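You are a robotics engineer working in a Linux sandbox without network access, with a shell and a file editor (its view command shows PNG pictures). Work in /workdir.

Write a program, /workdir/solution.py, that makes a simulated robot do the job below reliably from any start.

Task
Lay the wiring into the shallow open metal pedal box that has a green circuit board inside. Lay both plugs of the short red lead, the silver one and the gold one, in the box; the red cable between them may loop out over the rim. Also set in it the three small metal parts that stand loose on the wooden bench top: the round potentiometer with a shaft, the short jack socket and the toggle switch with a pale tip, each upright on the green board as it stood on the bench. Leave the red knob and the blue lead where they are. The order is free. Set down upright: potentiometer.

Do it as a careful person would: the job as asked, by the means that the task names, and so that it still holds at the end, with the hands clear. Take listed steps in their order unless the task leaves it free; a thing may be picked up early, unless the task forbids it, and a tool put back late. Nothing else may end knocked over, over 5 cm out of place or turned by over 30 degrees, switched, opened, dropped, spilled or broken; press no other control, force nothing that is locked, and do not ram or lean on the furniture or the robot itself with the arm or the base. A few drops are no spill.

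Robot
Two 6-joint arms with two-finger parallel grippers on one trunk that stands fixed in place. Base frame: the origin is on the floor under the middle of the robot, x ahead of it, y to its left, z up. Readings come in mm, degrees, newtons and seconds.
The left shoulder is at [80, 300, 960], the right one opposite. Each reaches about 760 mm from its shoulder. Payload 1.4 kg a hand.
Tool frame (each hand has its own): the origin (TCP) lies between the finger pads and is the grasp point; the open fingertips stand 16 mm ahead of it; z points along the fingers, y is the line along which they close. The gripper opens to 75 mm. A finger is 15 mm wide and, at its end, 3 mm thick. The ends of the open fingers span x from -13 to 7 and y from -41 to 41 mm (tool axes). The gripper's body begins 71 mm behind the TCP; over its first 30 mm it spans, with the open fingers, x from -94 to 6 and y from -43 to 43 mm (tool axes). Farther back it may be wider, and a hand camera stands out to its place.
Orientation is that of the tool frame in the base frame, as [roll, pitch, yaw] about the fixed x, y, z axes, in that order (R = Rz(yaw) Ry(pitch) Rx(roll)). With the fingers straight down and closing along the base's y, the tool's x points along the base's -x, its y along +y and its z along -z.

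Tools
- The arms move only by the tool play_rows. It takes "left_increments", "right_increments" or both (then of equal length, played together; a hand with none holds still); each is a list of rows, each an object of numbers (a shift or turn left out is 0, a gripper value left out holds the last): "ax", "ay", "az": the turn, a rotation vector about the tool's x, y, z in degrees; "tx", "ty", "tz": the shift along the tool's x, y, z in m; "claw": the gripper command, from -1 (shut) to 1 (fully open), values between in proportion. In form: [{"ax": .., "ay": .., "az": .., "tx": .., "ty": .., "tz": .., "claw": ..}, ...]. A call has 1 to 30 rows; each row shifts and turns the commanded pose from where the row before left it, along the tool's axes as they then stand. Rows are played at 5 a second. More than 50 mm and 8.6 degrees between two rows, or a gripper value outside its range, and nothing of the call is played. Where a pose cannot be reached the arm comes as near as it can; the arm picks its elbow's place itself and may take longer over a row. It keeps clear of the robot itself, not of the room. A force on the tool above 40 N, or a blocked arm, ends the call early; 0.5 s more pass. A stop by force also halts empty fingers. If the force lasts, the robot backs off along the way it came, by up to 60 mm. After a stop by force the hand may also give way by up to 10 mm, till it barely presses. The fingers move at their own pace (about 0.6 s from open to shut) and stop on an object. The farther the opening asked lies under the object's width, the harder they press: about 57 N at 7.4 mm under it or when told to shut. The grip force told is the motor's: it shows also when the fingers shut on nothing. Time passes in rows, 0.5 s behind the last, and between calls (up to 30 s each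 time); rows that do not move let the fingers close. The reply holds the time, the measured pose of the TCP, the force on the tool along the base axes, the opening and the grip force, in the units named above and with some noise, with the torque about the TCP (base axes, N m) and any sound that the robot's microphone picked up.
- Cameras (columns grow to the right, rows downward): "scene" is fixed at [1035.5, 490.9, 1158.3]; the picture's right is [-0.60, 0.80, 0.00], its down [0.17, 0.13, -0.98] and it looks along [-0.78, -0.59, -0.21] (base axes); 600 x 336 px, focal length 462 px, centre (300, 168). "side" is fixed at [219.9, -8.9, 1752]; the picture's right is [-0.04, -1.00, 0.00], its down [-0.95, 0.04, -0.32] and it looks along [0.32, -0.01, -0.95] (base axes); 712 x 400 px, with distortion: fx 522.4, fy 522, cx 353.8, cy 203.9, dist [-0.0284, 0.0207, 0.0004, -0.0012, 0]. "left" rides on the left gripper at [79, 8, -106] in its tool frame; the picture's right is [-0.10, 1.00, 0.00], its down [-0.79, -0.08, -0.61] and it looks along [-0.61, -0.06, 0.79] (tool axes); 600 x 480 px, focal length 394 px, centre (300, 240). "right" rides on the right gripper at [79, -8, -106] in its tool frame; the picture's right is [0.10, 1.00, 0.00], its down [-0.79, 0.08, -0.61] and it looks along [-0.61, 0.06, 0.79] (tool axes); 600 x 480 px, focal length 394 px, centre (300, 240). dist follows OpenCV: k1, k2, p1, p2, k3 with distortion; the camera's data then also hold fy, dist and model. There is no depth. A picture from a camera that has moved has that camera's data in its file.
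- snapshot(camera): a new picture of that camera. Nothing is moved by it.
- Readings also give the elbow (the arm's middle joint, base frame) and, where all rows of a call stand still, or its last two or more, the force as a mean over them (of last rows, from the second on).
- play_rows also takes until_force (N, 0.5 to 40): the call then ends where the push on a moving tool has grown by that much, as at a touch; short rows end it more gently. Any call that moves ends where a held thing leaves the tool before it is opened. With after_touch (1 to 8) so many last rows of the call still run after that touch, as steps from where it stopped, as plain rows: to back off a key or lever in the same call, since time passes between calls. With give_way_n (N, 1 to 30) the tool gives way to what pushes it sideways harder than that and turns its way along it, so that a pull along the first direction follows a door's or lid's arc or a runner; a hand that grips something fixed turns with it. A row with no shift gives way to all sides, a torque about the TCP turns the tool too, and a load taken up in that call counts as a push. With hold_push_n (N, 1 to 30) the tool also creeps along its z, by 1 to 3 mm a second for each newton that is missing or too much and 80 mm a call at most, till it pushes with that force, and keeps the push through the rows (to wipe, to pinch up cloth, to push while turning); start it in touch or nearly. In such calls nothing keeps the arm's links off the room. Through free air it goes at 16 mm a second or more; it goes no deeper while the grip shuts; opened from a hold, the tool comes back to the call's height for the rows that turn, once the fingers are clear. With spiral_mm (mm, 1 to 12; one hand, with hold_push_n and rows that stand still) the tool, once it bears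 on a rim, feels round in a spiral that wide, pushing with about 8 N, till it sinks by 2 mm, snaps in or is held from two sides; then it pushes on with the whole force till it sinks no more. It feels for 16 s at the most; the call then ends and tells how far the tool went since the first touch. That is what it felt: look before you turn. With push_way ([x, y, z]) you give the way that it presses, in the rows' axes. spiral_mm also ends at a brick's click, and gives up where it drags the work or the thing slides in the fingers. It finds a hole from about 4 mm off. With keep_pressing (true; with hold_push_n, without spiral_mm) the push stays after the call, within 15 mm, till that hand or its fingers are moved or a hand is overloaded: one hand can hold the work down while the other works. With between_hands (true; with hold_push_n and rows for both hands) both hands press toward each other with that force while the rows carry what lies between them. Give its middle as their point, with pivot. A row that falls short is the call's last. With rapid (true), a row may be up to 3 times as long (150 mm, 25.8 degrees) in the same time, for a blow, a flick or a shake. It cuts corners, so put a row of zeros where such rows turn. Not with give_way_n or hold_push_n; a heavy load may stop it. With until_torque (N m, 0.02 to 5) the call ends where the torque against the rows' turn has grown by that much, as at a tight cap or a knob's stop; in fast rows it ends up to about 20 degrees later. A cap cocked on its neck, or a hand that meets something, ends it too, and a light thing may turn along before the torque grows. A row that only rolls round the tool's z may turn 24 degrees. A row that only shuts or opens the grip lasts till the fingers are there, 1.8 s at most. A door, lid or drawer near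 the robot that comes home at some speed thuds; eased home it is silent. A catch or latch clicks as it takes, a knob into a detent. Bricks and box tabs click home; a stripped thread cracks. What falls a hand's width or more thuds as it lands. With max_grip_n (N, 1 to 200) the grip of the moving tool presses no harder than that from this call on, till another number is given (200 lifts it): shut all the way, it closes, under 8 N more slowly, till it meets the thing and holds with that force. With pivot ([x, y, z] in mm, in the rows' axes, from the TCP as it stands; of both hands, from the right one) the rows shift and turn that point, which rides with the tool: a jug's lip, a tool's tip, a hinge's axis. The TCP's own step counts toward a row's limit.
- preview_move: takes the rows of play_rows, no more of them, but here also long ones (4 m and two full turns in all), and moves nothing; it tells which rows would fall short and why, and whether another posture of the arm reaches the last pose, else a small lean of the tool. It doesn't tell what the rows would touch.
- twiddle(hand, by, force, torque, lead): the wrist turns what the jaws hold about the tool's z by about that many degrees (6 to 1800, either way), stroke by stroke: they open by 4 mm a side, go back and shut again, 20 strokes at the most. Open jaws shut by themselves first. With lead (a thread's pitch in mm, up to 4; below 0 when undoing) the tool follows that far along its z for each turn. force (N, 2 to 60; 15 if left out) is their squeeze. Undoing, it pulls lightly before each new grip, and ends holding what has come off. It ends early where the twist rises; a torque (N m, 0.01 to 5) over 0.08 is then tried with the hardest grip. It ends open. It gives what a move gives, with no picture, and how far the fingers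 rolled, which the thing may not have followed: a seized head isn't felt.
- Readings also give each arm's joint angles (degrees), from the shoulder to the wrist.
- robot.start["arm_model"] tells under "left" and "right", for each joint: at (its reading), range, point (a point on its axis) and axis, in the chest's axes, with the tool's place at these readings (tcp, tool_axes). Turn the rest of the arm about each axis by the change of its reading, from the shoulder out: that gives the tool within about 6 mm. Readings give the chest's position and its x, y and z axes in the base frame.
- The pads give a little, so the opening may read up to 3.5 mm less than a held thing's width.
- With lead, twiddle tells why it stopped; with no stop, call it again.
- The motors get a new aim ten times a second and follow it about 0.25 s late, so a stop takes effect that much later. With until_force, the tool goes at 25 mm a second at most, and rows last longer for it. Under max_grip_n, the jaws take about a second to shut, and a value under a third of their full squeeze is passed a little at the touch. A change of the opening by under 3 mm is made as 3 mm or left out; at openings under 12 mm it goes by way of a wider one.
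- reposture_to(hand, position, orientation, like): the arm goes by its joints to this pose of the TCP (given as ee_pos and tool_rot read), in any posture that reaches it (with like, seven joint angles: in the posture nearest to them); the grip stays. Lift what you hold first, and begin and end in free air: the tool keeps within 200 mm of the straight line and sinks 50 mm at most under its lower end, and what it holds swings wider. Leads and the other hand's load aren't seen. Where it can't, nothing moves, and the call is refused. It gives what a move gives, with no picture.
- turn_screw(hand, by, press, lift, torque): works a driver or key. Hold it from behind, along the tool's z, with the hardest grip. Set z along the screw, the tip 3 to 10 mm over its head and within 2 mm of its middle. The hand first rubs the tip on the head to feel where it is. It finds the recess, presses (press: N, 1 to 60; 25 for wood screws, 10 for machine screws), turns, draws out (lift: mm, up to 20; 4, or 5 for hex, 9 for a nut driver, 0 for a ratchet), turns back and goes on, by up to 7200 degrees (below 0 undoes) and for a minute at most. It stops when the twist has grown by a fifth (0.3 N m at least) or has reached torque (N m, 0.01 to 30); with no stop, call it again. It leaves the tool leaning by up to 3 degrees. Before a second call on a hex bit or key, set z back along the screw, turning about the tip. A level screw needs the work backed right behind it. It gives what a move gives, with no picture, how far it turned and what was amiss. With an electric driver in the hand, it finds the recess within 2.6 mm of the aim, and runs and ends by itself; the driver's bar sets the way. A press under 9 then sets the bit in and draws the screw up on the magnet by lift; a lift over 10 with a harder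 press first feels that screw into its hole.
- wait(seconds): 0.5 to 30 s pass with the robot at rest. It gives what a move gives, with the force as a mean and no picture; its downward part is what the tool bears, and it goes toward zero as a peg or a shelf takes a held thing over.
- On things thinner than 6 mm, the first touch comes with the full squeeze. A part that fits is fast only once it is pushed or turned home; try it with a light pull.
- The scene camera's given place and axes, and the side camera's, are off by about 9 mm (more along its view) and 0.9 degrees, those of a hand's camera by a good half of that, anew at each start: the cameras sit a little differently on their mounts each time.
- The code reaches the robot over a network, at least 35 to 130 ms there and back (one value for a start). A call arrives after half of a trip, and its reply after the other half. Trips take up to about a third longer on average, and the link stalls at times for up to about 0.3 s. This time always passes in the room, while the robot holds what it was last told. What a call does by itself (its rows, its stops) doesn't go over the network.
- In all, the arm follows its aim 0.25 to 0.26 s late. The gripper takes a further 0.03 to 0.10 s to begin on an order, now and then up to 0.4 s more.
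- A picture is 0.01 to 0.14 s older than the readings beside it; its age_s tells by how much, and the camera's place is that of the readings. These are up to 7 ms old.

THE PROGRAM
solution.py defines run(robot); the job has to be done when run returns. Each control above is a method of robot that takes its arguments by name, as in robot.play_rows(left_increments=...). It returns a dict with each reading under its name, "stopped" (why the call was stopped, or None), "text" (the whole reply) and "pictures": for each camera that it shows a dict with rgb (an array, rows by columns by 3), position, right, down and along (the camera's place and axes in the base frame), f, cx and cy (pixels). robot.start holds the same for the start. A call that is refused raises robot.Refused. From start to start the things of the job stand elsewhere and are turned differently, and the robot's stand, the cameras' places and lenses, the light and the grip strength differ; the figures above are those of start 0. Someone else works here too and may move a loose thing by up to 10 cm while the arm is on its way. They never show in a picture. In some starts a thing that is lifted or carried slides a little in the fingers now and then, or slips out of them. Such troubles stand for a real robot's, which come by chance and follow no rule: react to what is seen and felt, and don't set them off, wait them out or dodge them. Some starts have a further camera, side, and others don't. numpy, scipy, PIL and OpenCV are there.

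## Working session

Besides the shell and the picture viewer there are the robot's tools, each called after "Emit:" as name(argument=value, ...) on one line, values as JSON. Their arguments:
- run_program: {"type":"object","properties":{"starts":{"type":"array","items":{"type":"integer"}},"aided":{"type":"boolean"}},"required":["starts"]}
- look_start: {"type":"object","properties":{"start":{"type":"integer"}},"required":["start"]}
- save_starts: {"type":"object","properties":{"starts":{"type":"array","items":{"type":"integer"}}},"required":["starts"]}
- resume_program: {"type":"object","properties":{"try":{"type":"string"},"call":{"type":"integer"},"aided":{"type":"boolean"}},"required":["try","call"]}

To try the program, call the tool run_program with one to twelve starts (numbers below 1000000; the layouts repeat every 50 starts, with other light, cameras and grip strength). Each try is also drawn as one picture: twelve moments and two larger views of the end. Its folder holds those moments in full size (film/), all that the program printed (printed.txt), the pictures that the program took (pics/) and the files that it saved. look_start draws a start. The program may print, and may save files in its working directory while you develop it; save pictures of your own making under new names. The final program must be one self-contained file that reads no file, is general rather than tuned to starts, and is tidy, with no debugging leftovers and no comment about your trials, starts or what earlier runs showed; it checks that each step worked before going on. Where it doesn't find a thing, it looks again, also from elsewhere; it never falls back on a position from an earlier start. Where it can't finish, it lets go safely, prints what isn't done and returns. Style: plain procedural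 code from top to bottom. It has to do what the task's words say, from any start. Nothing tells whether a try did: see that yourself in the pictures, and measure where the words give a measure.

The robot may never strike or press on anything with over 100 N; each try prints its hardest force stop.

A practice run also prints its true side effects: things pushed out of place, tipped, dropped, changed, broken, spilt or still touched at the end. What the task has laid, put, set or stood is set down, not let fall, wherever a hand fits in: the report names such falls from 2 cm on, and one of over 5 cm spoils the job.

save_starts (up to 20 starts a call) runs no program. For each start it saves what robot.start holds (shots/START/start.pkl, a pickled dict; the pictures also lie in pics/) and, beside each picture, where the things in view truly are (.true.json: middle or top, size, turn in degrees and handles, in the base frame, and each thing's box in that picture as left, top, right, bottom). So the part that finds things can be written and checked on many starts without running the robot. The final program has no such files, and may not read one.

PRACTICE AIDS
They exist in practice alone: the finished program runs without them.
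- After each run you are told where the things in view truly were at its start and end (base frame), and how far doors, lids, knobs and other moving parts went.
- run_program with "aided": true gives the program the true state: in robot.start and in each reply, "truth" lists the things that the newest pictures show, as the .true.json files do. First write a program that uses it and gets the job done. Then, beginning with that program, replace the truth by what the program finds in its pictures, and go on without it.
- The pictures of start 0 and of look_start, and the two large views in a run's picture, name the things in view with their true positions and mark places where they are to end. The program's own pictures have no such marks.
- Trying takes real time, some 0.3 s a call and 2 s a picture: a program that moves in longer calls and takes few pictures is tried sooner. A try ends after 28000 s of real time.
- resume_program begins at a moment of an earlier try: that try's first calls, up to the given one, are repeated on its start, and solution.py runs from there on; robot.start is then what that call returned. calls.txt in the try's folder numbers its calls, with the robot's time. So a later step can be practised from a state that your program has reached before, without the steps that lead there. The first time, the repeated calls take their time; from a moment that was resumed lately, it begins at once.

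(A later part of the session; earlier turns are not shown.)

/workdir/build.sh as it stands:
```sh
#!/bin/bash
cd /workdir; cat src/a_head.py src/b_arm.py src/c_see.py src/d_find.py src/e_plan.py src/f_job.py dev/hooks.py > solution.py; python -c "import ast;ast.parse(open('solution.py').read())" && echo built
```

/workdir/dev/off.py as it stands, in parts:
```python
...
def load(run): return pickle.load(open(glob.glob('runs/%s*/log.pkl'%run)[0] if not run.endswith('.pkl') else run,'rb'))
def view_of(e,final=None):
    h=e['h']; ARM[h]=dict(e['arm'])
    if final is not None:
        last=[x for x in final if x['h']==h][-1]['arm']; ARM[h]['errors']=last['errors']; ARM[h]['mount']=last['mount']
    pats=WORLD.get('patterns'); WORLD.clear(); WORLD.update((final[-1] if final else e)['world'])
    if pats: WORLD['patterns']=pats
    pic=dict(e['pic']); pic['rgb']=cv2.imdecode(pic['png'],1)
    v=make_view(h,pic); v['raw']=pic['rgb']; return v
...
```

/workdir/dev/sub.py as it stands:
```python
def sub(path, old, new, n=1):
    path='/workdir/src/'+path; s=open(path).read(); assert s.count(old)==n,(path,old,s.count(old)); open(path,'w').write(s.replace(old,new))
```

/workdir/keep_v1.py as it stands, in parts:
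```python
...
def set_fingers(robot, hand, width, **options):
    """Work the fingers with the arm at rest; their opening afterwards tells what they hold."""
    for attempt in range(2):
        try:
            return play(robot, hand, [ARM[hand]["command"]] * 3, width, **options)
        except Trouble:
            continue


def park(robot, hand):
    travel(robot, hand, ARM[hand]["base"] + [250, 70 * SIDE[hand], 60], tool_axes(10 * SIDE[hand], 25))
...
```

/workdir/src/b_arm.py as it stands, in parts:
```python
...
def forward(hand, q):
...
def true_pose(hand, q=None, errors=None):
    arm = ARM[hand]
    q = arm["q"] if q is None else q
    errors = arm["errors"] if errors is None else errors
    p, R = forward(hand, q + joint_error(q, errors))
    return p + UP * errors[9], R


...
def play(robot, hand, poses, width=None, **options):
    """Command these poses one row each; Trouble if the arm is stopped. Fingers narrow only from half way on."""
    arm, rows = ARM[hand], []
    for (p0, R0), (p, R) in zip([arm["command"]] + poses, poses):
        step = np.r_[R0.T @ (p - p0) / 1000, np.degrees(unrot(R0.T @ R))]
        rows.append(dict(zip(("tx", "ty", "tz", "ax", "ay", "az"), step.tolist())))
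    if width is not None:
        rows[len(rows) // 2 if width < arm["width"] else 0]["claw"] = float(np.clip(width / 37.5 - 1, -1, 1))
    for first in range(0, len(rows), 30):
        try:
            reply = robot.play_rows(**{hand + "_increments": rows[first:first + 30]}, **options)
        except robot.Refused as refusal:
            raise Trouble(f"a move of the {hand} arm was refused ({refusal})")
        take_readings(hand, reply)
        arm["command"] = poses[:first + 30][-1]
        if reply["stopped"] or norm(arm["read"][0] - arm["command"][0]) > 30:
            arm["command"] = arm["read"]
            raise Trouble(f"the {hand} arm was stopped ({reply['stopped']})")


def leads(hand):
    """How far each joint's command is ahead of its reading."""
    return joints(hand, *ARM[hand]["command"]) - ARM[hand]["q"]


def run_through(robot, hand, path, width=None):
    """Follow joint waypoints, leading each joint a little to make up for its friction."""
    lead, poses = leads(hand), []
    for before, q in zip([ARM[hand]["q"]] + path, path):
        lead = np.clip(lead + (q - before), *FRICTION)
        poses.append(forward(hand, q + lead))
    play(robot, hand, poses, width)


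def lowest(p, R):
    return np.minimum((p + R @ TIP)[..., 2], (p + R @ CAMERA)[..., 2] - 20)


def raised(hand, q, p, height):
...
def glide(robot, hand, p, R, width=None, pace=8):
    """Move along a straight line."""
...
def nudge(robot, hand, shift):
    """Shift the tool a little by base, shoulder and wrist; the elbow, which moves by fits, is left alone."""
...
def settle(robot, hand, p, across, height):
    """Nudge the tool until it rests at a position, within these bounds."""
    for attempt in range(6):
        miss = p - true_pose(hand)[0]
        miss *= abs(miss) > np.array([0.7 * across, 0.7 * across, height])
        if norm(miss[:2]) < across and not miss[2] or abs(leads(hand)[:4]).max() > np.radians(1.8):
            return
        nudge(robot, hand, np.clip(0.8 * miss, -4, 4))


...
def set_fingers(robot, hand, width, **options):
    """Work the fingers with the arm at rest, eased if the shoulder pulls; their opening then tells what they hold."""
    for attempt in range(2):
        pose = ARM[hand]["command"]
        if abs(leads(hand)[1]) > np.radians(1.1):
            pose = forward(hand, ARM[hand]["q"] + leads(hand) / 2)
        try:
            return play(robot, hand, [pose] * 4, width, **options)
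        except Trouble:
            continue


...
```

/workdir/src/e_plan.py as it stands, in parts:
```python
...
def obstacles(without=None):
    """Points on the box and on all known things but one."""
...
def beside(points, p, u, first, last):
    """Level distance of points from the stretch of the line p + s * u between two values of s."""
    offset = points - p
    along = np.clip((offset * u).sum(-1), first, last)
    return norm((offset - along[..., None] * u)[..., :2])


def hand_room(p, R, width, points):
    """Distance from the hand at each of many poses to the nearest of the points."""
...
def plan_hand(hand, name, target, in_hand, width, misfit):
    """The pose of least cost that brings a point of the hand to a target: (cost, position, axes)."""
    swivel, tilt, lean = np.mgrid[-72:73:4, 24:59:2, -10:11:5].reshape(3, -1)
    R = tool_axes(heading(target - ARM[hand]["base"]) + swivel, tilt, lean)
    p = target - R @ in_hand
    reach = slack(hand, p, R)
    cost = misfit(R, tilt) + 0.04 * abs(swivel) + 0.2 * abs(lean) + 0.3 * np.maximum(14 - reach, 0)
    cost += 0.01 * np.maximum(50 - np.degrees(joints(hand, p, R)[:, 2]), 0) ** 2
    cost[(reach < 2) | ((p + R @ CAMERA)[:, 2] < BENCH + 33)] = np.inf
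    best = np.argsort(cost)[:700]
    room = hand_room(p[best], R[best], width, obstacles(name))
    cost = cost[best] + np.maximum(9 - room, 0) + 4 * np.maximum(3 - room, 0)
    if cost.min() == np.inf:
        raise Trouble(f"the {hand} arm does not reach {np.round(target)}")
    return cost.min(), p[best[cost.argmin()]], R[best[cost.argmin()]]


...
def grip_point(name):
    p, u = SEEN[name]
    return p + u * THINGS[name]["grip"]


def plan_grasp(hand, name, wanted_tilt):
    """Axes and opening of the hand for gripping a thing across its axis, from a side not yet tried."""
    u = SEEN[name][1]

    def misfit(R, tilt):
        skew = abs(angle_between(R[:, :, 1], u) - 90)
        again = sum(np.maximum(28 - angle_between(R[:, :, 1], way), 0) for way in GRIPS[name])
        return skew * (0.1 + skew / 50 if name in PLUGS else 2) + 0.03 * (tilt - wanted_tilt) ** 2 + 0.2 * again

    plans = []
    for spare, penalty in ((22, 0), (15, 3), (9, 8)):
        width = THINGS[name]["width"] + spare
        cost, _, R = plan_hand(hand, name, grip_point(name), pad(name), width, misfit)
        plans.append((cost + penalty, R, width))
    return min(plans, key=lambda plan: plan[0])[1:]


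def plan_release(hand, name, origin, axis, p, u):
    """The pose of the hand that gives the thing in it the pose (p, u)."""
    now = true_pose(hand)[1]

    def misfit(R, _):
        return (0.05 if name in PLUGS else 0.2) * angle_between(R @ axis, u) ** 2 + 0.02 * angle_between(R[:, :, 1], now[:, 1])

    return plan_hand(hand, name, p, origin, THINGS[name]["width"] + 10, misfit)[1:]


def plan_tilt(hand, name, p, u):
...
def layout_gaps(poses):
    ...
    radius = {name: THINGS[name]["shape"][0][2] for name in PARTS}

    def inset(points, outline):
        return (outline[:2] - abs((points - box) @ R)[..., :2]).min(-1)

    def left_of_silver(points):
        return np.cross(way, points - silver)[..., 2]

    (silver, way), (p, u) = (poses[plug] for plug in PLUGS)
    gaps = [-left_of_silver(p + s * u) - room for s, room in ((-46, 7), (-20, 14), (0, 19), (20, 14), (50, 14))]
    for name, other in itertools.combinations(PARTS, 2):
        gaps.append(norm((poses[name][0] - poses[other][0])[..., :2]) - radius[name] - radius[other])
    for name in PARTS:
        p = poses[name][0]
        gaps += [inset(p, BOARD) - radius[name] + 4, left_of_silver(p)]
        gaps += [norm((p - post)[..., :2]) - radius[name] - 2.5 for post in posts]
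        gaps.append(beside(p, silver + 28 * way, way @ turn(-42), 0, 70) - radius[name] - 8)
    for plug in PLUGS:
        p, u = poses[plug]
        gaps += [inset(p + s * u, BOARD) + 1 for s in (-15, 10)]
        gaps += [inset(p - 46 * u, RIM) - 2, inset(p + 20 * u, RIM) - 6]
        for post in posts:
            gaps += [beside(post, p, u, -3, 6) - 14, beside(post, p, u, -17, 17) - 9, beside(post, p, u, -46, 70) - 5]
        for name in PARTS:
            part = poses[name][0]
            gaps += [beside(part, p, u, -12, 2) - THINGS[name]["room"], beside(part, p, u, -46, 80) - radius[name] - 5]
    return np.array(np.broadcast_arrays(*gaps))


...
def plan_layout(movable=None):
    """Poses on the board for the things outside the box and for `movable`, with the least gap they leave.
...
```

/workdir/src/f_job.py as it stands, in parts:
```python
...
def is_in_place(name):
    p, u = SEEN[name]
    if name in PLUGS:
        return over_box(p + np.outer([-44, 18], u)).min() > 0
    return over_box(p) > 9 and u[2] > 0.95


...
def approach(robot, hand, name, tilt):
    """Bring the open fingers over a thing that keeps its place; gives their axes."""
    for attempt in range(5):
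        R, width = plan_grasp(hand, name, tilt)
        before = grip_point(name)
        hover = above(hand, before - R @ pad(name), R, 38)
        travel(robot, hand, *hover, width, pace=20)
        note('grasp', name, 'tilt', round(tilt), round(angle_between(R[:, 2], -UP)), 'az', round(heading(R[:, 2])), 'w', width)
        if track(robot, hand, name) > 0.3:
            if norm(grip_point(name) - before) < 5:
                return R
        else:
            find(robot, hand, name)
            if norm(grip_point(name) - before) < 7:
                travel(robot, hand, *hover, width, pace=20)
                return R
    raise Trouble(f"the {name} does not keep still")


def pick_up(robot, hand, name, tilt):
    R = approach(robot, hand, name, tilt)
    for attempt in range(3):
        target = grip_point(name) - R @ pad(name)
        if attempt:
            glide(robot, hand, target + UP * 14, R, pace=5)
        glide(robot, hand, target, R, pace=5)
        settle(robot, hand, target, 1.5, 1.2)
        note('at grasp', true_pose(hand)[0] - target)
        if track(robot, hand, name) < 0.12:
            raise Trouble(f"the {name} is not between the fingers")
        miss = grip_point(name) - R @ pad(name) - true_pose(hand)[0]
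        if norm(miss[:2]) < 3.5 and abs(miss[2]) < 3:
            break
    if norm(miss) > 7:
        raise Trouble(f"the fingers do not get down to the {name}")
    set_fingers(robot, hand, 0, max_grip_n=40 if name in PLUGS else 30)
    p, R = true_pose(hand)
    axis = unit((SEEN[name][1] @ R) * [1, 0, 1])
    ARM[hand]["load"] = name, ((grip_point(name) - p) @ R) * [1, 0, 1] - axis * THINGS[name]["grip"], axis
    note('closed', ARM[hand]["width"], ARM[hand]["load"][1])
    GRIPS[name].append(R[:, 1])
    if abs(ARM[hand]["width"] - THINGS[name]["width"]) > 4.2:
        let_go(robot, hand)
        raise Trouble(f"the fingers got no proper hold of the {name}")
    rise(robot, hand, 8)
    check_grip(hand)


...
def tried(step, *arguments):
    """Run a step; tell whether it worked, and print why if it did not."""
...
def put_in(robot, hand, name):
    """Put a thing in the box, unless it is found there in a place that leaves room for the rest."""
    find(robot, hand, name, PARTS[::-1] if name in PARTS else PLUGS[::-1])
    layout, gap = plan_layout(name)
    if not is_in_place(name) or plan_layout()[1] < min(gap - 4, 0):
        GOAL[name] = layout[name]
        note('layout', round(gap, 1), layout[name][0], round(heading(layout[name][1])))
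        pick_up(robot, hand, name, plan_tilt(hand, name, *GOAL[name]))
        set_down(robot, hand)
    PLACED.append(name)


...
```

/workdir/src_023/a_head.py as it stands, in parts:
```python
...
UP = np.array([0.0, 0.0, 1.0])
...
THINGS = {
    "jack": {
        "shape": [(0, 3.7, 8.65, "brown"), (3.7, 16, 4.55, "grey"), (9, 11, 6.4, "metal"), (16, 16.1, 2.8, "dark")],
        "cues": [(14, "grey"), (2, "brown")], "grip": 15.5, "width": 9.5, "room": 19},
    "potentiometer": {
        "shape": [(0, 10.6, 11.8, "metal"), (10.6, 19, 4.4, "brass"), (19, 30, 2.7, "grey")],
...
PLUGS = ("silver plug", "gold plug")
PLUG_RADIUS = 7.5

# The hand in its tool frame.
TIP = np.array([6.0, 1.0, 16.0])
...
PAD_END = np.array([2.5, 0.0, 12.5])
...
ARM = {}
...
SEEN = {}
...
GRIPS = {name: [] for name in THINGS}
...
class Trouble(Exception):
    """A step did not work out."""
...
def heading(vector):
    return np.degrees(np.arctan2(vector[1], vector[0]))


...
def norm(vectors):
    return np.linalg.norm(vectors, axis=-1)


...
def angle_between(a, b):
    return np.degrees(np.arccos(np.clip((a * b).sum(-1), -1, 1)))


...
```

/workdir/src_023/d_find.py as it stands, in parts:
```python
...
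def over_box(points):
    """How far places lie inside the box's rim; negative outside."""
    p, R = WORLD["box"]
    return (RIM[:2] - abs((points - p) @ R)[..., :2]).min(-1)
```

```bash
cd /workdir && grep -n -A16 "def touch_down" src_023/f_job.py; grep -n -A14 "def settle\|def set_fingers" src_023/b_arm.py; cat dev/t26.py dev/t36.py dev/off.py; grep -n "touched\|=====" runs/026_start175/notes.txt
```

```text
174:def touch_down(robot, hand, p):
175-    """Lower the hand onto a position, or until what it holds bears on something."""
176-    arm = ARM[hand]
177-    for step in range(25):
178-        miss, (now, R) = p - true_pose(hand)[0], arm["command"]
179-        if miss[2] > -1.5:
180-            return
181-        before = arm["read"][0][2]
182-        move = np.clip(miss * [0.5, 0.5, 0.8], [-2, -2, -4], 2)
183-        play(robot, hand, [(now + move / 2, R), (now + move, R)])
184-        if before - arm["read"][0][2] < 0.7 and arm["read"][0][2] - arm["command"][0][2] > 10:
185-            play(robot, hand, [(arm["read"][0] - UP * 4, R)])
186-            return
187-
188-
189-def set_down(robot, hand):
190-    """Carry the load to its goal and let go of it there."""
161:def settle(robot, hand, p, across, height):
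162-    """Nudge the command until the tool rests at a position; never upward, where friction makes it leap."""
163-    arm = ARM[hand]
164-    for attempt in range(6):
165-        miss, (now, R) = np.minimum(p - true_pose(hand)[0], [np.inf, np.inf, 0]), arm["command"]
166-        if norm(miss[:2]) < across and -miss[2] < height or norm(now - arm["read"][0]) > 14:
167-            return
168-        play(robot, hand, [(now + 0.7 * miss * min(1, 6 / norm(miss)), R)])
169-
170-
171-def rise(robot, hand, height):
172-    """Lift the hand until the readings show that it has gained this height."""
173-    top = true_pose(hand)[0][2] + height
174-    for attempt in range(3):
175-        p, R = true_pose(hand)
--
180:def set_fingers(robot, hand, width, **options):
181-    """Work the fingers with the shoulder's pull taken off; their opening afterwards tells what they hold."""
182-    for attempt in range(2):
183-        q = joints(hand, *ARM[hand]["command"])
184-        q[1] = ARM[hand]["q"][1]
185-        try:
186-            return play(robot, hand, [forward(hand, q)] * 4, width, **options)
187-        except Trouble:
188-            continue
189-
190-
191-def park(robot, hand):
192-    travel(robot, hand, ARM[hand]["base"] + [250, 70 * SIDE[hand], 60], tool_axes(10 * SIDE[hand], 25))
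193-
194-
exec(open('/workdir/dev/off.py').read())
run=sys.argv[1]; P=pickle.load(open('runs/%s/plays.pkl'%run,'rb')); L=load(run); a,b=int(sys.argv[2]),int(sys.argv[3]); h=L[a]['h']; ARM[h]=L[a]['arm']
f=lambda q: forward(h,q)[0]; r=lambda v:np.round(np.degrees(v[:4]),2).tolist()
for x in P:
    if L[a]['n']<=x['n']<=L[b]['n']+2:
        print(x['n'],x['who'][1 if x['who'][0]=='run_through' else 0],len(x['cmd']),'cmd-read0',f(x['cmd'][-1])-f(x['q0']),'moved',f(x['q1'])-f(x['q0']),'dq',r(x['q1']-x['q0']),'lead',r(x['cmd'][-1]-x['q1']))
exec(open('/workdir/dev/off.py').read())
for d in sorted(sum([glob.glob('runs/%s*'%a) for a in sys.argv[1:]],[])):
    P=pickle.load(open(d+'/plays.pkl','rb')); L=load(d.split('/')[1])
    for e in L: ARM[e['h']]=e['arm']
    out=[]; k=s=0
    for i,x in enumerate(P):
        k+=x['who'][1]=='touch_down'; s+=x['who'][1]=='settle'
        if x['who'][0]=='set_fingers':
            h=x['h']; f=lambda q: forward(h,q)[0]
            out.append('%s%d+%d:%.0f/%.1f'%(x['who'][1][0],s,k,norm(f(x['c0'])-f(x['q0'])),norm(f(x['q1'])-f(x['q0'])))); k=s=0
    print(d[5:],*out)
# offline helpers: load the source and logs
import pickle,sys,cv2,numpy as np,glob,os
os.chdir('/workdir')
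G=globals()
for f in sorted(glob.glob('src/[a-x]_*.py')): exec(compile(open(f).read(),f,'exec'),G)
np.set_printoptions(precision=1,suppress=True,linewidth=200)
def load(run): return pickle.load(open(glob.glob('runs/%s*/log.pkl'%run)[0] if not run.endswith('.pkl') else run,'rb'))
def view_of(e,final=None):
    h=e['h']; ARM[h]=dict(e['arm'])
    if final is not None:
        last=[x for x in final if x['h']==h][-1]['arm']; ARM[h]['errors']=last['errors']; ARM[h]['mount']=last['mount']
    pats=WORLD.get('patterns'); WORLD.clear(); WORLD.update((final[-1] if final else e)['world'])
    if pats: WORLD['patterns']=pats
    pic=dict(e['pic']); pic['rgb']=cv2.imdecode(pic['png'],1)
    v=make_view(h,pic); v['raw']=pic['rgb']; return v
def crop(v,centre,half,size=600,draw=None):
    """upright crop around a world point with polylines"""
    c=project(v,centre); s=size/(2*half)
    M=np.array([[-s,0,size/2+s*c[0]],[0,-s,size/2+s*c[1]]])
    im=cv2.warpAffine(v['raw'],M,(size,size),flags=cv2.INTER_CUBIC)[...,::-1].copy()
    for pts,col in draw or []:
        px=project(v,np.asarray(pts,float))@M[:,:2].T+M[:,2]
        if len(px)==1: cv2.circle(im,tuple(np.round(px[0]).astype(int)),2,col,-1)
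        else: cv2.polylines(im,[np.round(px*16).astype(np.int32)],False,col,1,cv2.LINE_AA,4)
    return im
def sheet(ims,cols,name='m.png'):
    ims=list(ims)
    while len(ims)%cols: ims.append(ims[0]*0)
    cv2.imwrite('/workdir/'+name,np.vstack([np.hstack(ims[i:i+cols]) for i in range(0,len(ims),cols)]))
def label(im,t,row=0):
    cv2.putText(im,t,(4,14+14*row),0,.42,(0,255,255),1); return im
def rect(p,R,hx,hy,z): return [p+R@[a*hx,b*hy,z] for a,b in((1,1),(1,-1),(-1,-1),(-1,1),(1,1))]
3:[9] ===== jack 46.3 25
19:[16] touched [ 2.  -1.7  1. ]
24:[18] ===== potentiometer 97.4 62
35:[22] touched [ 1.5 -0.6  1.4]
41:[24] ===== toggle 131.2 87
52:[28] touched [ 1.1 -1.   1.5]
59:[30] ===== silver plug 184.1 119
75:[37] touched [-1.6 -0.4  1.4]
85:[40] ===== gold plug 227.5 149
98:[45] touched [2.4 0.3 0.4]
```

```bash
cd /workdir && python dev/t36.py 026 024; python dev/t26.py 026_start175 43 45
```

```text
024_start104 p2+0:6/2.8 l0+0:10/4.5 p0+0:4/0.8 l0+0:9/4.5 p0+0:6/0.5 l0+1:7/1.2 p1+0:4/4.0 l0+0:4/3.3 p2+0:6/2.6 l0+1:6/1.9
024_start125 p1+0:5/0.9 l0+6:16/3.5 p2+0:7/1.0 l1+0:5/1.8 p1+0:6/2.6 l0+1:11/2.5 p0+0:3/2.9 l1+0:3/3.0 p6+0:12/0.2 l0+0:4/2.2
024_start58 p0+0:5/1.5 l1+0:4/0.6 p1+0:3/1.7 l0+1:8/3.1 p8+0:5/0.5 l1+2:7/0.8 p0+0:4/1.2 l2+0:7/3.4 p6+0:3/2.9 l3+0:5/1.7
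024_start61 p1+0:5/5.8 l0+0:1/0.1 p4+0:11/0.8 l0+0:3/0.6 p3+0:5/1.5 l1+1:5/2.7 p7+0:4/1.4 l1+3:7/3.2 p0+0:5/0.4 l1+1:8/1.6 p0+0:6/0.5 l4+1:2/3.2
024_start62 p0+0:3/1.1 l0+1:5/0.4 p1+0:4/3.4 l0+1:6/1.2 p3+0:8/0.6 l0+1:7/2.1 p2+0:4/0.8 l0+1:4/3.1 p1+0:4/3.5 l2+8:15/2.3
024_start63 p1+0:6/1.4 l0+1:7/0.8 p0+0:4/4.8 l0+2:8/1.2 p3+0:7/2.3 l2+1:2/0.5 p1+0:4/0.5 l4+1:4/0.2 p2+0:5/2.0 l0+1:4/0.9
026_start108 p2+0:10/2.2 l2+2:8/1.5 p3+0:4/0.6 l0+0:4/1.0 p2+0:10/1.9 l2+0:4/0.1 p2+0:6/0.2 l3+5:9/1.8 p5+0:4/1.6 l2+3:9/1.2
026_start111 p2+0:4/1.8 l0+2:8/0.4 p0+0:3/1.7 l1+2:9/0.8 p2+0:8/0.5 l4+3:4/0.6 p0+0:2/0.6 l1+3:11/1.6 p11+0:21/2.5 l2+10:14/0.5
026_start175 p0+0:2/0.3 l0+14:28/9.2 p2+0:6/0.8 l0+4:12/0.7 p1+0:6/1.6 l0+8:19/4.8 p0+0:3/1.1 l2+2:7/0.8 p6+0:15/1.1 l4+1:10/0.5
026_start64 p4+0:9/2.3 l1+1:4/0.2 p0+0:7/0.6 l2+2:7/1.2 p1+0:3/1.7 l0+1:6/0.3 p0+0:5/0.8 l1+1:5/1.9 p0+0:7/1.1 l2+0:3/1.8
026_start65 p1+0:5/0.2 l0+2:8/3.5 p4+0:8/1.1 l4+2:6/0.5 p0+0:4/0.2 l0+1:5/0.6 p0+0:3/1.4 l2+0:5/1.9 p7+0:14/0.6 l2+2:12/1.2
026_start66 p1+0:9/2.9 l0+1:8/0.1 p1+0:3/0.3 l0+1:5/0.3 p1+0:8/2.5 l0+1:10/4.3 p1+0:7/0.6 l2+0:5/2.5 p2+0:3/0.7 l1+0:3/0.1
156 glide 10 cmd-read0 [ -4.6   2.1 -41. ] moved [ -3.5   0.5 -35. ] dq [0.08, -3.55, 0.1, -0.23] lead [0.15, -0.53, 0.25, -0.32]
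157 nudge 3 cmd-read0 [-1.1  1.6 -7.4] moved [ 0.  -0.1 -0.2] dq [-0.01, -0.01, 0.03, -0.04] lead [0.16, -0.67, 0.22, -0.34]
158 nudge 3 cmd-read0 [-1.1  1.7 -8.4] moved [0.5 0.3 0. ] dq [0.03, -0.06, -0.05, -0.11] lead [0.13, -0.74, 0.27, -0.28]
159 nudge 3 cmd-read0 [ -4.3   1.2 -10.5] moved [-0.1 -0.2 -0. ] dq [-0.02, -0.05, -0.14, 0.19] lead [0.16, -0.76, 0.41, 0.24]
160 nudge 3 cmd-read0 [ -5.1   1.4 -11.7] moved [ 0.1  0.2 -0.1] dq [0.02, -0.04, -0.04, 0.0] lead [0.15, -0.8, 0.45, 0.44]
161 nudge 3 cmd-read0 [ -6.1   1.2 -12.6] moved [-0.1  0.  -0.1] dq [0.02, -0.07, -0.16, 0.21] lead [0.15, -0.8, 0.61, 0.46]
162 nudge 3 cmd-read0 [ -6.    1.2 -13.6] moved [0. 0. 0.] dq [0.0, 0.0, 0.0, 0.0] lead [0.15, -0.91, 0.61, 0.42]
164 set_fingers 4 cmd-read0 [ -6.    1.2 -13.6] moved [ 1.1 -0.  -0.1] dq [0.0, -0.3, -0.52, 0.24] lead [0.14, -0.61, 1.14, 0.18]
165 glide 5 cmd-read0 [ 0.3  2.  19.1] moved [-0.   0.1  5.9] dq [-0.04, 0.54, -0.23, 0.46] lead [0.18, 1.62, 0.52, -0.28]
166 glide 4 cmd-read0 [ 1.3  1.7 14.5] moved [0.4 0.2 1.8] dq [0.02, -0.03, -0.46, 0.43] lead [0.13, 1.63, 0.75, -0.71]
167 glide 4 cmd-read0 [ 1.1  1.5 12.7] moved [-0.2  0.   0. ] dq [0.0, 0.05, 0.09, -0.04] lead [0.13, 1.37, 0.2, -0.25]
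168 travel 10 cmd-read0 [-7.5 41.1 40.4] moved [-8.1 39.2 36.2] dq [7.34, 5.24, 2.14, -0.82] lead [0.15, 0.43, 0.16, -0.42]
170 glide 4 cmd-read0 [ 1.8  4.  -8.3] moved [ 1.   3.  -6.7] dq [-0.35, -2.32, -3.4, 2.86] lead [-0.02, -0.31, -0.14, -0.22]
171 nudge 3 cmd-read0 [ 0.5  3.4 -1.6] moved [-0.3  2.8 -1.1] dq [0.28, -0.33, -0.43, 0.29] lead [-0.06, -0.0, 0.29, -0.6]
```

```bash
cd /workdir && grep -l STOPPED runs/*/notes.txt; grep STOPPED runs/*/notes.txt | cut -c1-220; grep -l "was stopped" runs/*/printed.txt; ls runs/025_start61; cat dev/fault.py; grep -h "TROUBLE" runs/02[3-6]*/notes.txt
```

```text
runs/014_start3/notes.txt
runs/015_start0/notes.txt
runs/016_start13/notes.txt
runs/014_start3/notes.txt:[27] STOPPED 80 stopped in row 3 (left hand): the held thing left the tool; the commanded pose is now the measured one
runs/015_start0/notes.txt:[83] STOPPED 325 stopped in row 3 (left hand): the held thing left the tool; the commanded pose is now the measured one
runs/016_start13/notes.txt:[16] STOPPED 42 stopped in row 3 (left hand): the held thing left the tool; the commanded pose is now the measured one
runs/016_start13/notes.txt:[22] STOPPED 60 stopped in row 2 (left hand): the held thing left the tool; the commanded pose is now the measured one
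runs/008_start0/printed.txt
runs/014_start3/printed.txt
runs/016_start13/printed.txt
runs/019_start52/printed.txt
runs/026_start65/printed.txt
calls.txt
film
film.png
pics
printed.txt
solution.py

# ---- dev fault injection: drop each thing once while it is carried
DROPPED=set(); _play2=play
def play(robot,hand,poses,width=None,**o):
    load=ARM[hand]['load']
    who=[sys._getframe(i).f_code.co_name for i in (1,2,3)]
    if load and load[0] not in DROPPED and who[1:]==['travel','set_down']:
        DROPPED.add(load[0]); rng=np.random.default_rng(int(abs(ARM[hand]['read'][0]).sum()*100))
        k=int(rng.integers(1,len(poses)+1)); _play2(robot,hand,poses[:k])
        p,R=true_pose(hand); note('DROP',load[0],k,len(poses),p+R@load[1],over_box(p+R@load[1]))
        set_fingers(robot,hand,ARM[hand]['width']+10)
        _play2(robot,hand,[(ARM[hand]['command'][0]+UP*12,ARM[hand]['command'][1])]*2); set_fingers(robot,hand,0)
        look(robot,hand); note('   fell',[(t['centre'],t.get('tilt')) for t in robot.truth if t['name']==NAMES[load[0]]])
        raise Trouble('injected drop')
    return _play2(robot,hand,poses,width,**o)
[20] TROUBLE the fingers got no proper hold of the jack
[37] TROUBLE the fingers got no proper hold of the toggle
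[48] TROUBLE the box is no longer where it was
[21] TROUBLE the fingers got no proper hold of the jack
[47] TROUBLE the right arm was stopped (None)
[47] TROUBLE the right arm was stopped (None)
[53] TROUBLE the fingers do not get down to the gold plug
[59] TROUBLE the fingers do not get down to the gold plug
```

```bash
cd /workdir && rm -rf src_026 && cp -r src src_026 && cat > /tmp/ed1.py <<'E'
exec(open('/workdir/dev/sub.py').read())
sub('b_arm.py','''        if reply["stopped"] or norm(arm["read"][0] - arm["command"][0]) > 30:
            arm["command"] = arm["read"]
            raise Trouble(f"the {hand} arm was stopped ({reply['stopped']})")
''','''        if reply["stopped"]:
            arm["command"] = arm["read"]
            raise Trouble(f"the {hand} arm was stopped ({reply['stopped']})")
''')
sub('b_arm.py','''def run_through(robot, hand, path, width=None):''','''def strain(hand):
    """How far the tool's command is ahead of its reading."""
    return norm(ARM[hand]["command"][0] - ARM[hand]["read"][0])


def ease(robot, hand):
    """Draw the command back to the arm, so that it hardly pushes any more."""
    shares = np.linspace(1, 4 / strain(hand), int(strain(hand) / 10) + 3)[1:]
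    play(robot, hand, [forward(hand, ARM[hand]["q"] + leads(hand) * share) for share in shares])


def run_through(robot, hand, path, width=None):''')
sub('b_arm.py','''    play(robot, hand, poses, width)


def lowest''','''    play(robot, hand, poses, width)
    if strain(hand) > 28:
        ease(robot, hand)
        raise Trouble(f"the {hand} arm is held up")


def lowest''')
sub('b_arm.py','''or abs(leads(hand)[:4]).max() > np.radians(1.8):''','''or strain(hand) > 14:''')
sub('b_arm.py','''    """Work the fingers with the arm at rest, eased if the shoulder pulls; their opening then tells what they hold."""
    for attempt in range(2):
        pose = ARM[hand]["command"]
        if abs(leads(hand)[1]) > np.radians(1.1):
            pose = forward(hand, ARM[hand]["q"] + leads(hand) / 2)
        try:
            return play(robot, hand, [pose] * 4, width, **options)
        except Trouble:
            continue
''','''    """Work the fingers with the arm at rest; their opening afterwards tells what they hold."""
    for attempt in range(2):
        try:
            if strain(hand) > 10:
                ease(robot, hand)
            return play(robot, hand, [ARM[hand]["command"]] * 4, width, **options)
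        except Trouble:
            continue
''')
sub('f_job.py','''    arm = ARM[hand]
    for step in range(25):
        miss, before = p - true_pose(hand)[0], arm["read"][0][2]
        if miss[2] > -1.5:
            return
        nudge(robot, hand, np.clip(miss * (abs(miss) > 1) * [0.6, 0.6, 0.8], [-2, -2, -4], 2))
        if before - arm["read"][0][2] < 0.7 and leads(hand)[1] < np.radians(-1.5):
            return
''','''    sinking = True
    for step in range(25):
        miss = p - true_pose(hand)[0]
        if miss[2] > -1.5 or not sinking and strain(hand) > 10.5:
            return
        sideways = np.clip(0.6 * miss[:2], -2, 2) * (abs(miss[:2]) > 1) * sinking
        nudge(robot, hand, np.r_[sideways, np.clip(0.8 * miss[2], -4, -2)])
        sinking = p[2] - true_pose(hand)[0][2] > miss[2] + 0.7
''')
E
python /tmp/ed1.py && sed -n 1,200p runs/026_start65/notes.txt | sed -n '/gold plug/,$p' | tail -75 | cut -c1-170
```

```text
[43] ===== gold plug 202.5 130
[44] locate gold plug 0 [ 579.1 -129.9  867. ] [0.9 0.5 0. ] 0.69 | err [-3.3 -6.5 -1. ] tilt 88 yaw -67.0
[44] layout 0.7 [579.6 -60.5 896. ] 13
[44] grasp gold plug tilt 36 47 az 52 w 30
[45] track gold plug [0.9 7.  1.4] 0.62 | err [-2.4  0.3  0.3] tilt 88 yaw -67.0
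[45] grasp gold plug tilt 36 46 az 44 w 30
[46] track gold plug [0.6 0.5 0.6] 0.54 | err [-1.8  0.8  0.9] tilt 88 yaw -67.0
[46] at grasp [ 7.   6.3 19. ]
[47] track gold plug [ 1.3 -1.4 -1.8] 0.52 | err [-0.5 -0.4 -1. ] tilt 88 yaw -67.0
[47] TROUBLE the right arm was stopped (None)
[47] TROUBLE the right arm was stopped (None)
[48] box 35 True [-0.2 -0.8 -0.5] [ 0.3  0.1 -0.4]
[48] inspect jack 0 [-0.6 -0.7 -0.1] 0.45 | err [-0.   0.7 -1. ] tilt 0 yaw -156.0
[48] inspect potentiometer 0 [-0.2 -0.3 -0.5] 0.51 | err [-0.5  0.7 -1. ] tilt 0 yaw 155.0
[48] inspect toggle 0 [-0.9 -1.2  0.3] 0.55 | err [-1.1  0.  -0.4] tilt 0 yaw 154.0
[48] inspect silver plug 0 [-1.2 -0.6 -0.5] 0.6 | err [-0.6  0.1 -0. ] tilt 90 yaw -72.0
[48] ===== gold plug 224.5 144
[49] locate gold plug 0 [ 582.  -127.   867.7] [0.9 0.5 0. ] 0.71 | err [ 0.3 -2.6 -0.5] tilt 88 yaw -68.0
[49] layout 0.1 [579.3 -61.6 896. ] 12
[49] grasp gold plug tilt 36 43 az 45 w 24
[50] track gold plug [1.4 2.6 0.4] 0.66 | err [ 1.7  0.1 -0.3] tilt 88 yaw -68.0
[50] at grasp [ 5.8 -2.9 18.5]
[51] track gold plug [-1.7  2.7 -0.3] 0.53 | err [ 0.1  2.7 -0.6] tilt 88 yaw -67.0
[51] at grasp [ 4.5 -6.9 13.6]
[52] track gold plug [ 0.9  1.1 -0.4] 0.49 | err [ 0.9  3.8 -1.1] tilt 88 yaw -68.0
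[52] at grasp [ 2.8 -6.2 12.7]
[53] track gold plug [ 0.2  0.6 -0.3] 0.47 | err [-2.4  4.  -1.1] tilt 90 yaw -60.0
[53] TROUBLE the fingers do not get down to the gold plug
[54] box 34 True [-1.8  1.2  0. ] [ 0.2  0.1 -1. ]
[54] inspect jack 0 [0.3 0.2 0.3] 0.47 | err [-0.2 -0.2 -0.7] tilt 0 yaw -157.0
[54] inspect potentiometer 0 [0.2 0.3 0.5] 0.51 | err [-0.1  0.4 -0.5] tilt 0 yaw 154.0
[54] inspect toggle 0 [ 0.8  0.7 -0.1] 0.53 | err [-0.6  0.1 -0.5] tilt 0 yaw 153.0
[54] inspect silver plug 0 [ 0.4 -0.5  0.4] 0.6 | err [-0.2 -0.2 -0.8] tilt 90 yaw -75.0
[54] ===== gold plug 245.0 159
[55] locate gold plug 0 [ 583.8 -125.6  864.7] [0.9 0.5 0. ] 0.73 | err [ 2.  -2.5 -2.4] tilt 89 yaw -62.0
[55] layout 0.7 [577.2 -61.3 896. ] 11
[55] grasp gold plug tilt 36 45 az 53 w 24
[56] track gold plug [-1.3  2.   3. ] 0.64 | err [ 0.7 -0.5  0.6] tilt 89 yaw -62.0
[56] at grasp [-0.7 -4.1 10.2]
[57] track gold plug [-1.5  2.4 -0.2] 0.5 | err [-0.8  2.8  0.4] tilt 90 yaw -60.0
[57] at grasp [ 2.1 -4.5  8. ]
[58] track gold plug [ 0.3  0.7 -0.3] 0.45 | err [-1.5  4.5  0.2] tilt 90 yaw -60.0
[58] at grasp [ 0.9 -4.2  7.3]
[59] track gold plug [-0.1 -0.3  0.1] 0.48 | err [-4.1  3.8  0.2] tilt 90 yaw -60.0
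[59] TROUBLE the fingers do not get down to the gold plug
[60] box 36 True [-2.1  1.6 -0.1] [ 0.3 -0.1 -1.1]
[60] inspect jack 0 [ 0.1  0.2 -0.2] 0.59 | err [ 0.3 -0.1 -0.9] tilt 0 yaw -158.0
[60] inspect potentiometer 0 [-0.   0.1 -0.3] 0.48 | err [-0.8 -0.1 -0.8] tilt 0 yaw 153.0
[60] inspect toggle 0 [-0.4 -0.3  0.1] 0.55 | err [-1.2  0.2 -0.4] tilt 0 yaw 152.0
[60] inspect silver plug 0 [ 0.3 -0.3  0.1] 0.64 | err [-0.8 -0.5 -0.7] tilt 90 yaw -76.0
[60] ===== gold plug 267.8 176
[61] locate gold plug 0 [ 581.7 -126.3  867.5] [ 0.9  0.5 -0. ] 0.73 | err [ 0.1 -2.7  0.7] tilt 90 yaw -60.0
[61] layout 1.2 [575.  -60.4 896. ] 10
[61] grasp gold plug tilt 36 45 az 53 w 24
[62] track gold plug [0.9 2.7 0.2] 0.66 | err [1.1 0.  0.7] tilt 90 yaw -60.0
[62] at grasp [ 0.1 -3.8  9.4]
[63] track gold plug [-1.7  2.1  0.1] 0.51 | err [-0.6  2.   0.8] tilt 90 yaw -60.0
[63] at grasp [ 1.5 -1.8  4.2]
[64] track gold plug [-0.4  0.3 -0.3] 0.47 | err [-2.4  1.8  0.5] tilt 90 yaw -60.0
[64] at grasp [-0.2 -2.2  1.8]
[65] track gold plug [-0.4 -0.2 -0. ] 0.45 | err [-4.7  2.4  0.6] tilt 90 yaw -60.0
[65] closed 13.6 [ 5.1  0.  13.6]
[66] load gold plug 1 [0.8 0.2 0.7] [1.  0.3 0. ] 2 0.39 13.6 | err [-3.9  1.2  0.9] tilt 86 yaw -84.0
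[66] box 15 True [-3.5  2.4  2. ] [ 0.1  0.4 -4.2]
[66] release gold plug tilt 44 az 14 miss 1
[66] touched [-1.2 -1.4  0.6]
[67] load gold plug 1 [-0.2  0.1  0.2] [ 1.   0.2 -0. ] 1 0.37 13.6 | err [-3.  -1.5  1.2] tilt 90 yaw -80.0
[67]    truth | err [-0.9 -0.1  0. ] tilt 90 yaw -80.0
[68] box 31 True [-1.2 -0.9 -0.2] [ 0.2 -0.  -1.4]
[68] inspect jack 0 [-0.2 -0.1  0.2] 0.56 | err [-0.4  0.8 -0.6] tilt 0 yaw -160.0
[68] inspect potentiometer 0 [-0.1 -0.1  0.3] 0.52 | err [-0.6  0.3 -0.5] tilt 0 yaw 151.0
[68] inspect toggle 0 [-0.4 -0.3  0.4] 0.56 | err [-1.9  0.3 -0.1] tilt 0 yaw 150.0
[68] inspect silver plug 0 [ 5.1  5.6 -0.1] 0.68 | err [ 0.1  1.  -1.3] tilt 88 yaw -74.0
[68] inspect gold plug 0 [-0.8 -0.2 -1. ] 0.68 | err [-0.6  0.2 -0. ] tilt 90 yaw -79.0
[68] END 314.8 208 cpu 26.69 ['jack', 'potentiometer', 'toggle', 'silver plug', 'gold plug']
```

```bash
cd /workdir && cat > /tmp/ed2.py <<'E'
exec(open('/workdir/dev/sub.py').read())
sub('a_head.py','''PLUG_RADIUS = 7.5
''','''PLUG_RADIUS = 7.5
PLUG_GRIPS = (2, -7, -14, 11)
''')
sub('e_plan.py','''    swivel, tilt, lean = np.mgrid[-72:73:4, 24:59:2, -10:11:5].reshape(3, -1)
''','''    choices = range(-72, 73, 4), range(24, 59, 2), (-24, -17, -10, -5, 0, 5, 10, 17, 24)
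    swivel, tilt, lean = np.reshape(np.meshgrid(*choices), (3, -1))
''')
sub('e_plan.py','best = np.argsort(cost)[:700]','best = np.argsort(cost)[:1800]')
sub('e_plan.py','''    """Axes and opening of the hand for gripping a thing across its axis, from a side not yet tried."""''',
'''    """Cost, axes and opening of the hand for gripping a thing across its axis, from a side not yet tried."""''')
sub('e_plan.py','for way in GRIPS[name])','for way, _ in GRIPS[name])')
sub('e_plan.py','''    return min(plans, key=lambda plan: plan[0])[1:]
''','''    return min(plans, key=lambda plan: plan[0])


def choose_grip(hand, name):
    """Settle where to grip a plug: at its middle, unless that was tried or there is more room nearer an end."""
    costs = {}
    for place in PLUG_GRIPS:
        THINGS[name]["grip"] = place
        again = sum(place == earlier for _, earlier in GRIPS[name])
        costs[place] = plan_grasp(hand, name, 40)[0] + 0.35 * abs(place - PLUG_GRIPS[0]) + 5 * again
    THINGS[name]["grip"] = min(costs, key=costs.get)
    note('grip', name, {k: round(float(v), 1) for k, v in costs.items()})
''')
sub('e_plan.py','''    (silver, way), (p, u) = (poses[plug] for plug in PLUGS)
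    gaps = [-left_of_silver(p + s * u) - room for s, room in ((-46, 7), (-20, 14), (0, 19), (20, 14), (50, 14))]
''','''    (silver, way), (p, u) = (poses[plug] for plug in PLUGS)
    rooms = (-46, 7), (-20, 14), (THINGS[PLUGS[1]]["grip"] - 2, 19), (20, 14), (50, 14)
    gaps = [-left_of_silver(p + s * u) - room for s, room in rooms]
''')
sub('e_plan.py','''        p, u = poses[plug]
        gaps +=''','''        (p, u), grip = poses[plug], THINGS[plug]["grip"]
        gaps +=''')
sub('e_plan.py','''            gaps += [beside(post, p, u, -3, 6) - 14, beside(post, p, u, -17, 17) - 9, beside(post, p, u, -46, 70) - 5]
''','''            gaps.append(beside(post, p, u, grip - 5, grip + 4) - 14)
            gaps += [beside(post, p, u, -17, 17) - 9, beside(post, p, u, -46, 70) - 5]
''')
sub('e_plan.py','''            part = poses[name][0]
            gaps += [beside(part, p, u, -12, 2) - THINGS[name]["room"], beside(part, p, u, -46, 80) - radius[name] - 5]
''','''            gaps.append(beside(poses[name][0], p, u, grip - 14, grip) - THINGS[name]["room"])
            gaps.append(beside(poses[name][0], p, u, -46, 80) - radius[name] - 5)
''')
sub('f_job.py','R, width = plan_grasp(hand, name, tilt)','_, R, width = plan_grasp(hand, name, tilt)')
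sub('f_job.py',''''az', round(heading(R[:, 2])), 'w', width)''',''''az', round(heading(R[:, 2])), 'w', width, 'lean', round(np.degrees(np.arcsin(R[2, 1]))), 'cost', _)''')
sub('f_job.py','''    R = approach(robot, hand, name, tilt)
''','''    R = approach(robot, hand, name, tilt)
    GRIPS[name].append((R[:, 1], THINGS[name]["grip"]))
''')
sub('f_job.py','''    GRIPS[name].append(R[:, 1])
''','')
sub('f_job.py','''            glide(robot, hand, target + UP * 14, R, pace=5)
''','''            glide(robot, hand, np.r_[target[:2], true_pose(hand)[0][2] + 14], R, pace=5)
''')
sub('f_job.py','''    layout, gap = plan_layout(name)
''','''    if name in PLUGS:
        choose_grip(hand, name)
    layout, gap = plan_layout(name)
''')
E
python /tmp/ed2.py && ./build.sh && cat > dev/t37.py <<'E'
exec(open('/workdir/dev/off.py').read())
import time
def note(*a): print('   ',*a)
for d in sys.argv[1:]:
    L=load(d); e=[e for e in L if e['tag'][2]=='approach' and 'silver plug' in e['placed']][0]
    view_of(e); SEEN.clear(); SEEN.update(e['seen']); name='gold plug'; p,u=SEEN[name]; print(d,[int(-over_box(p+s*u)) for s in (-40,-20,0,20)])
    t=time.time(); choose_grip('right',name); c,R,w=plan_grasp('right',name,40)
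    print('    ',THINGS[name]['grip'],round(c,1),w,'lean',round(np.degrees(np.arcsin(R[2,1]))),'tilt',round(angle_between(R[:,2],-UP)),'skew',round(angle_between(R[:,1],u)-90),'room',hand_room((grip_point(name)-R@PAD_END)[None],R[None],w,obstacles(name)),'%.2f'%(time.time()-t), plan_layout(name)[1])
E
python dev/t37.py 026_start65 026_start66 026_start64 026_start175 024_start62 023_start59 023_start60 019_start29
```

```text
built
026_start65 [45, 28, 10, 17]
    grip gold plug {2: 39.0, -7: 17.7, -14: 12.7, 11: 42.0}
     -14 7.1 37 lean 0 tilt 42 skew 4 room [3.3] 1.18 0.7271728432709708
026_start66 [49, 48, 46, 45]
    grip gold plug {2: 1.3, -7: 4.1, -14: 6.5, 11: 4.3}
     2 1.3 37 lean 0 tilt 40 skew 4 room [9.9] 1.17 -24.267696301845437
026_start64 [45, 47, 49, 51]
    grip gold plug {2: 1.9, -7: 4.3, -14: 6.8, 11: 5.0}
     2 1.9 37 lean 0 tilt 40 skew 4 room [9.6] 1.23 4.839669203334019
026_start175 [38, 32, 26, 20]
    grip gold plug {2: 8.2, -7: 9.0, -14: 10.3, 11: 13.9}
     2 8.2 37 lean 10 tilt 41 skew -2 room [3.2] 1.34 -0.41019830619575615
024_start62 [81, 74, 66, 59]
    grip gold plug {2: 0.7, -7: 3.8, -14: 6.3, 11: 3.8}
     2 0.7 37 lean 0 tilt 40 skew -1 room [27.1] 1.15 3.839971074859431
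023_start59 [38, 30, 23, 16]
    grip gold plug {2: 12.2, -7: 11.6, -14: 12.2, 11: 20.1}
     -7 8.5 37 lean 10 tilt 45 skew -2 room [3.6] 1.16 3.580939501521044
023_start60 [11, 13, 25, 38]
    grip gold plug {2: 22.7, -7: 42.2, -14: 58.9, 11: 16.5}
     11 13.4 37 lean 24 tilt 49 skew -7 room [3.9] 1.16 2.0684396967225105
019_start29 [13, 6, 15, 23]
    grip gold plug {2: 48.7, -7: 62.2, -14: 73.2, 11: 41.3}
     11 38.1 24 lean 24 tilt 47 skew -4 room [-0.4] 1.20 -9.767336185961932
```

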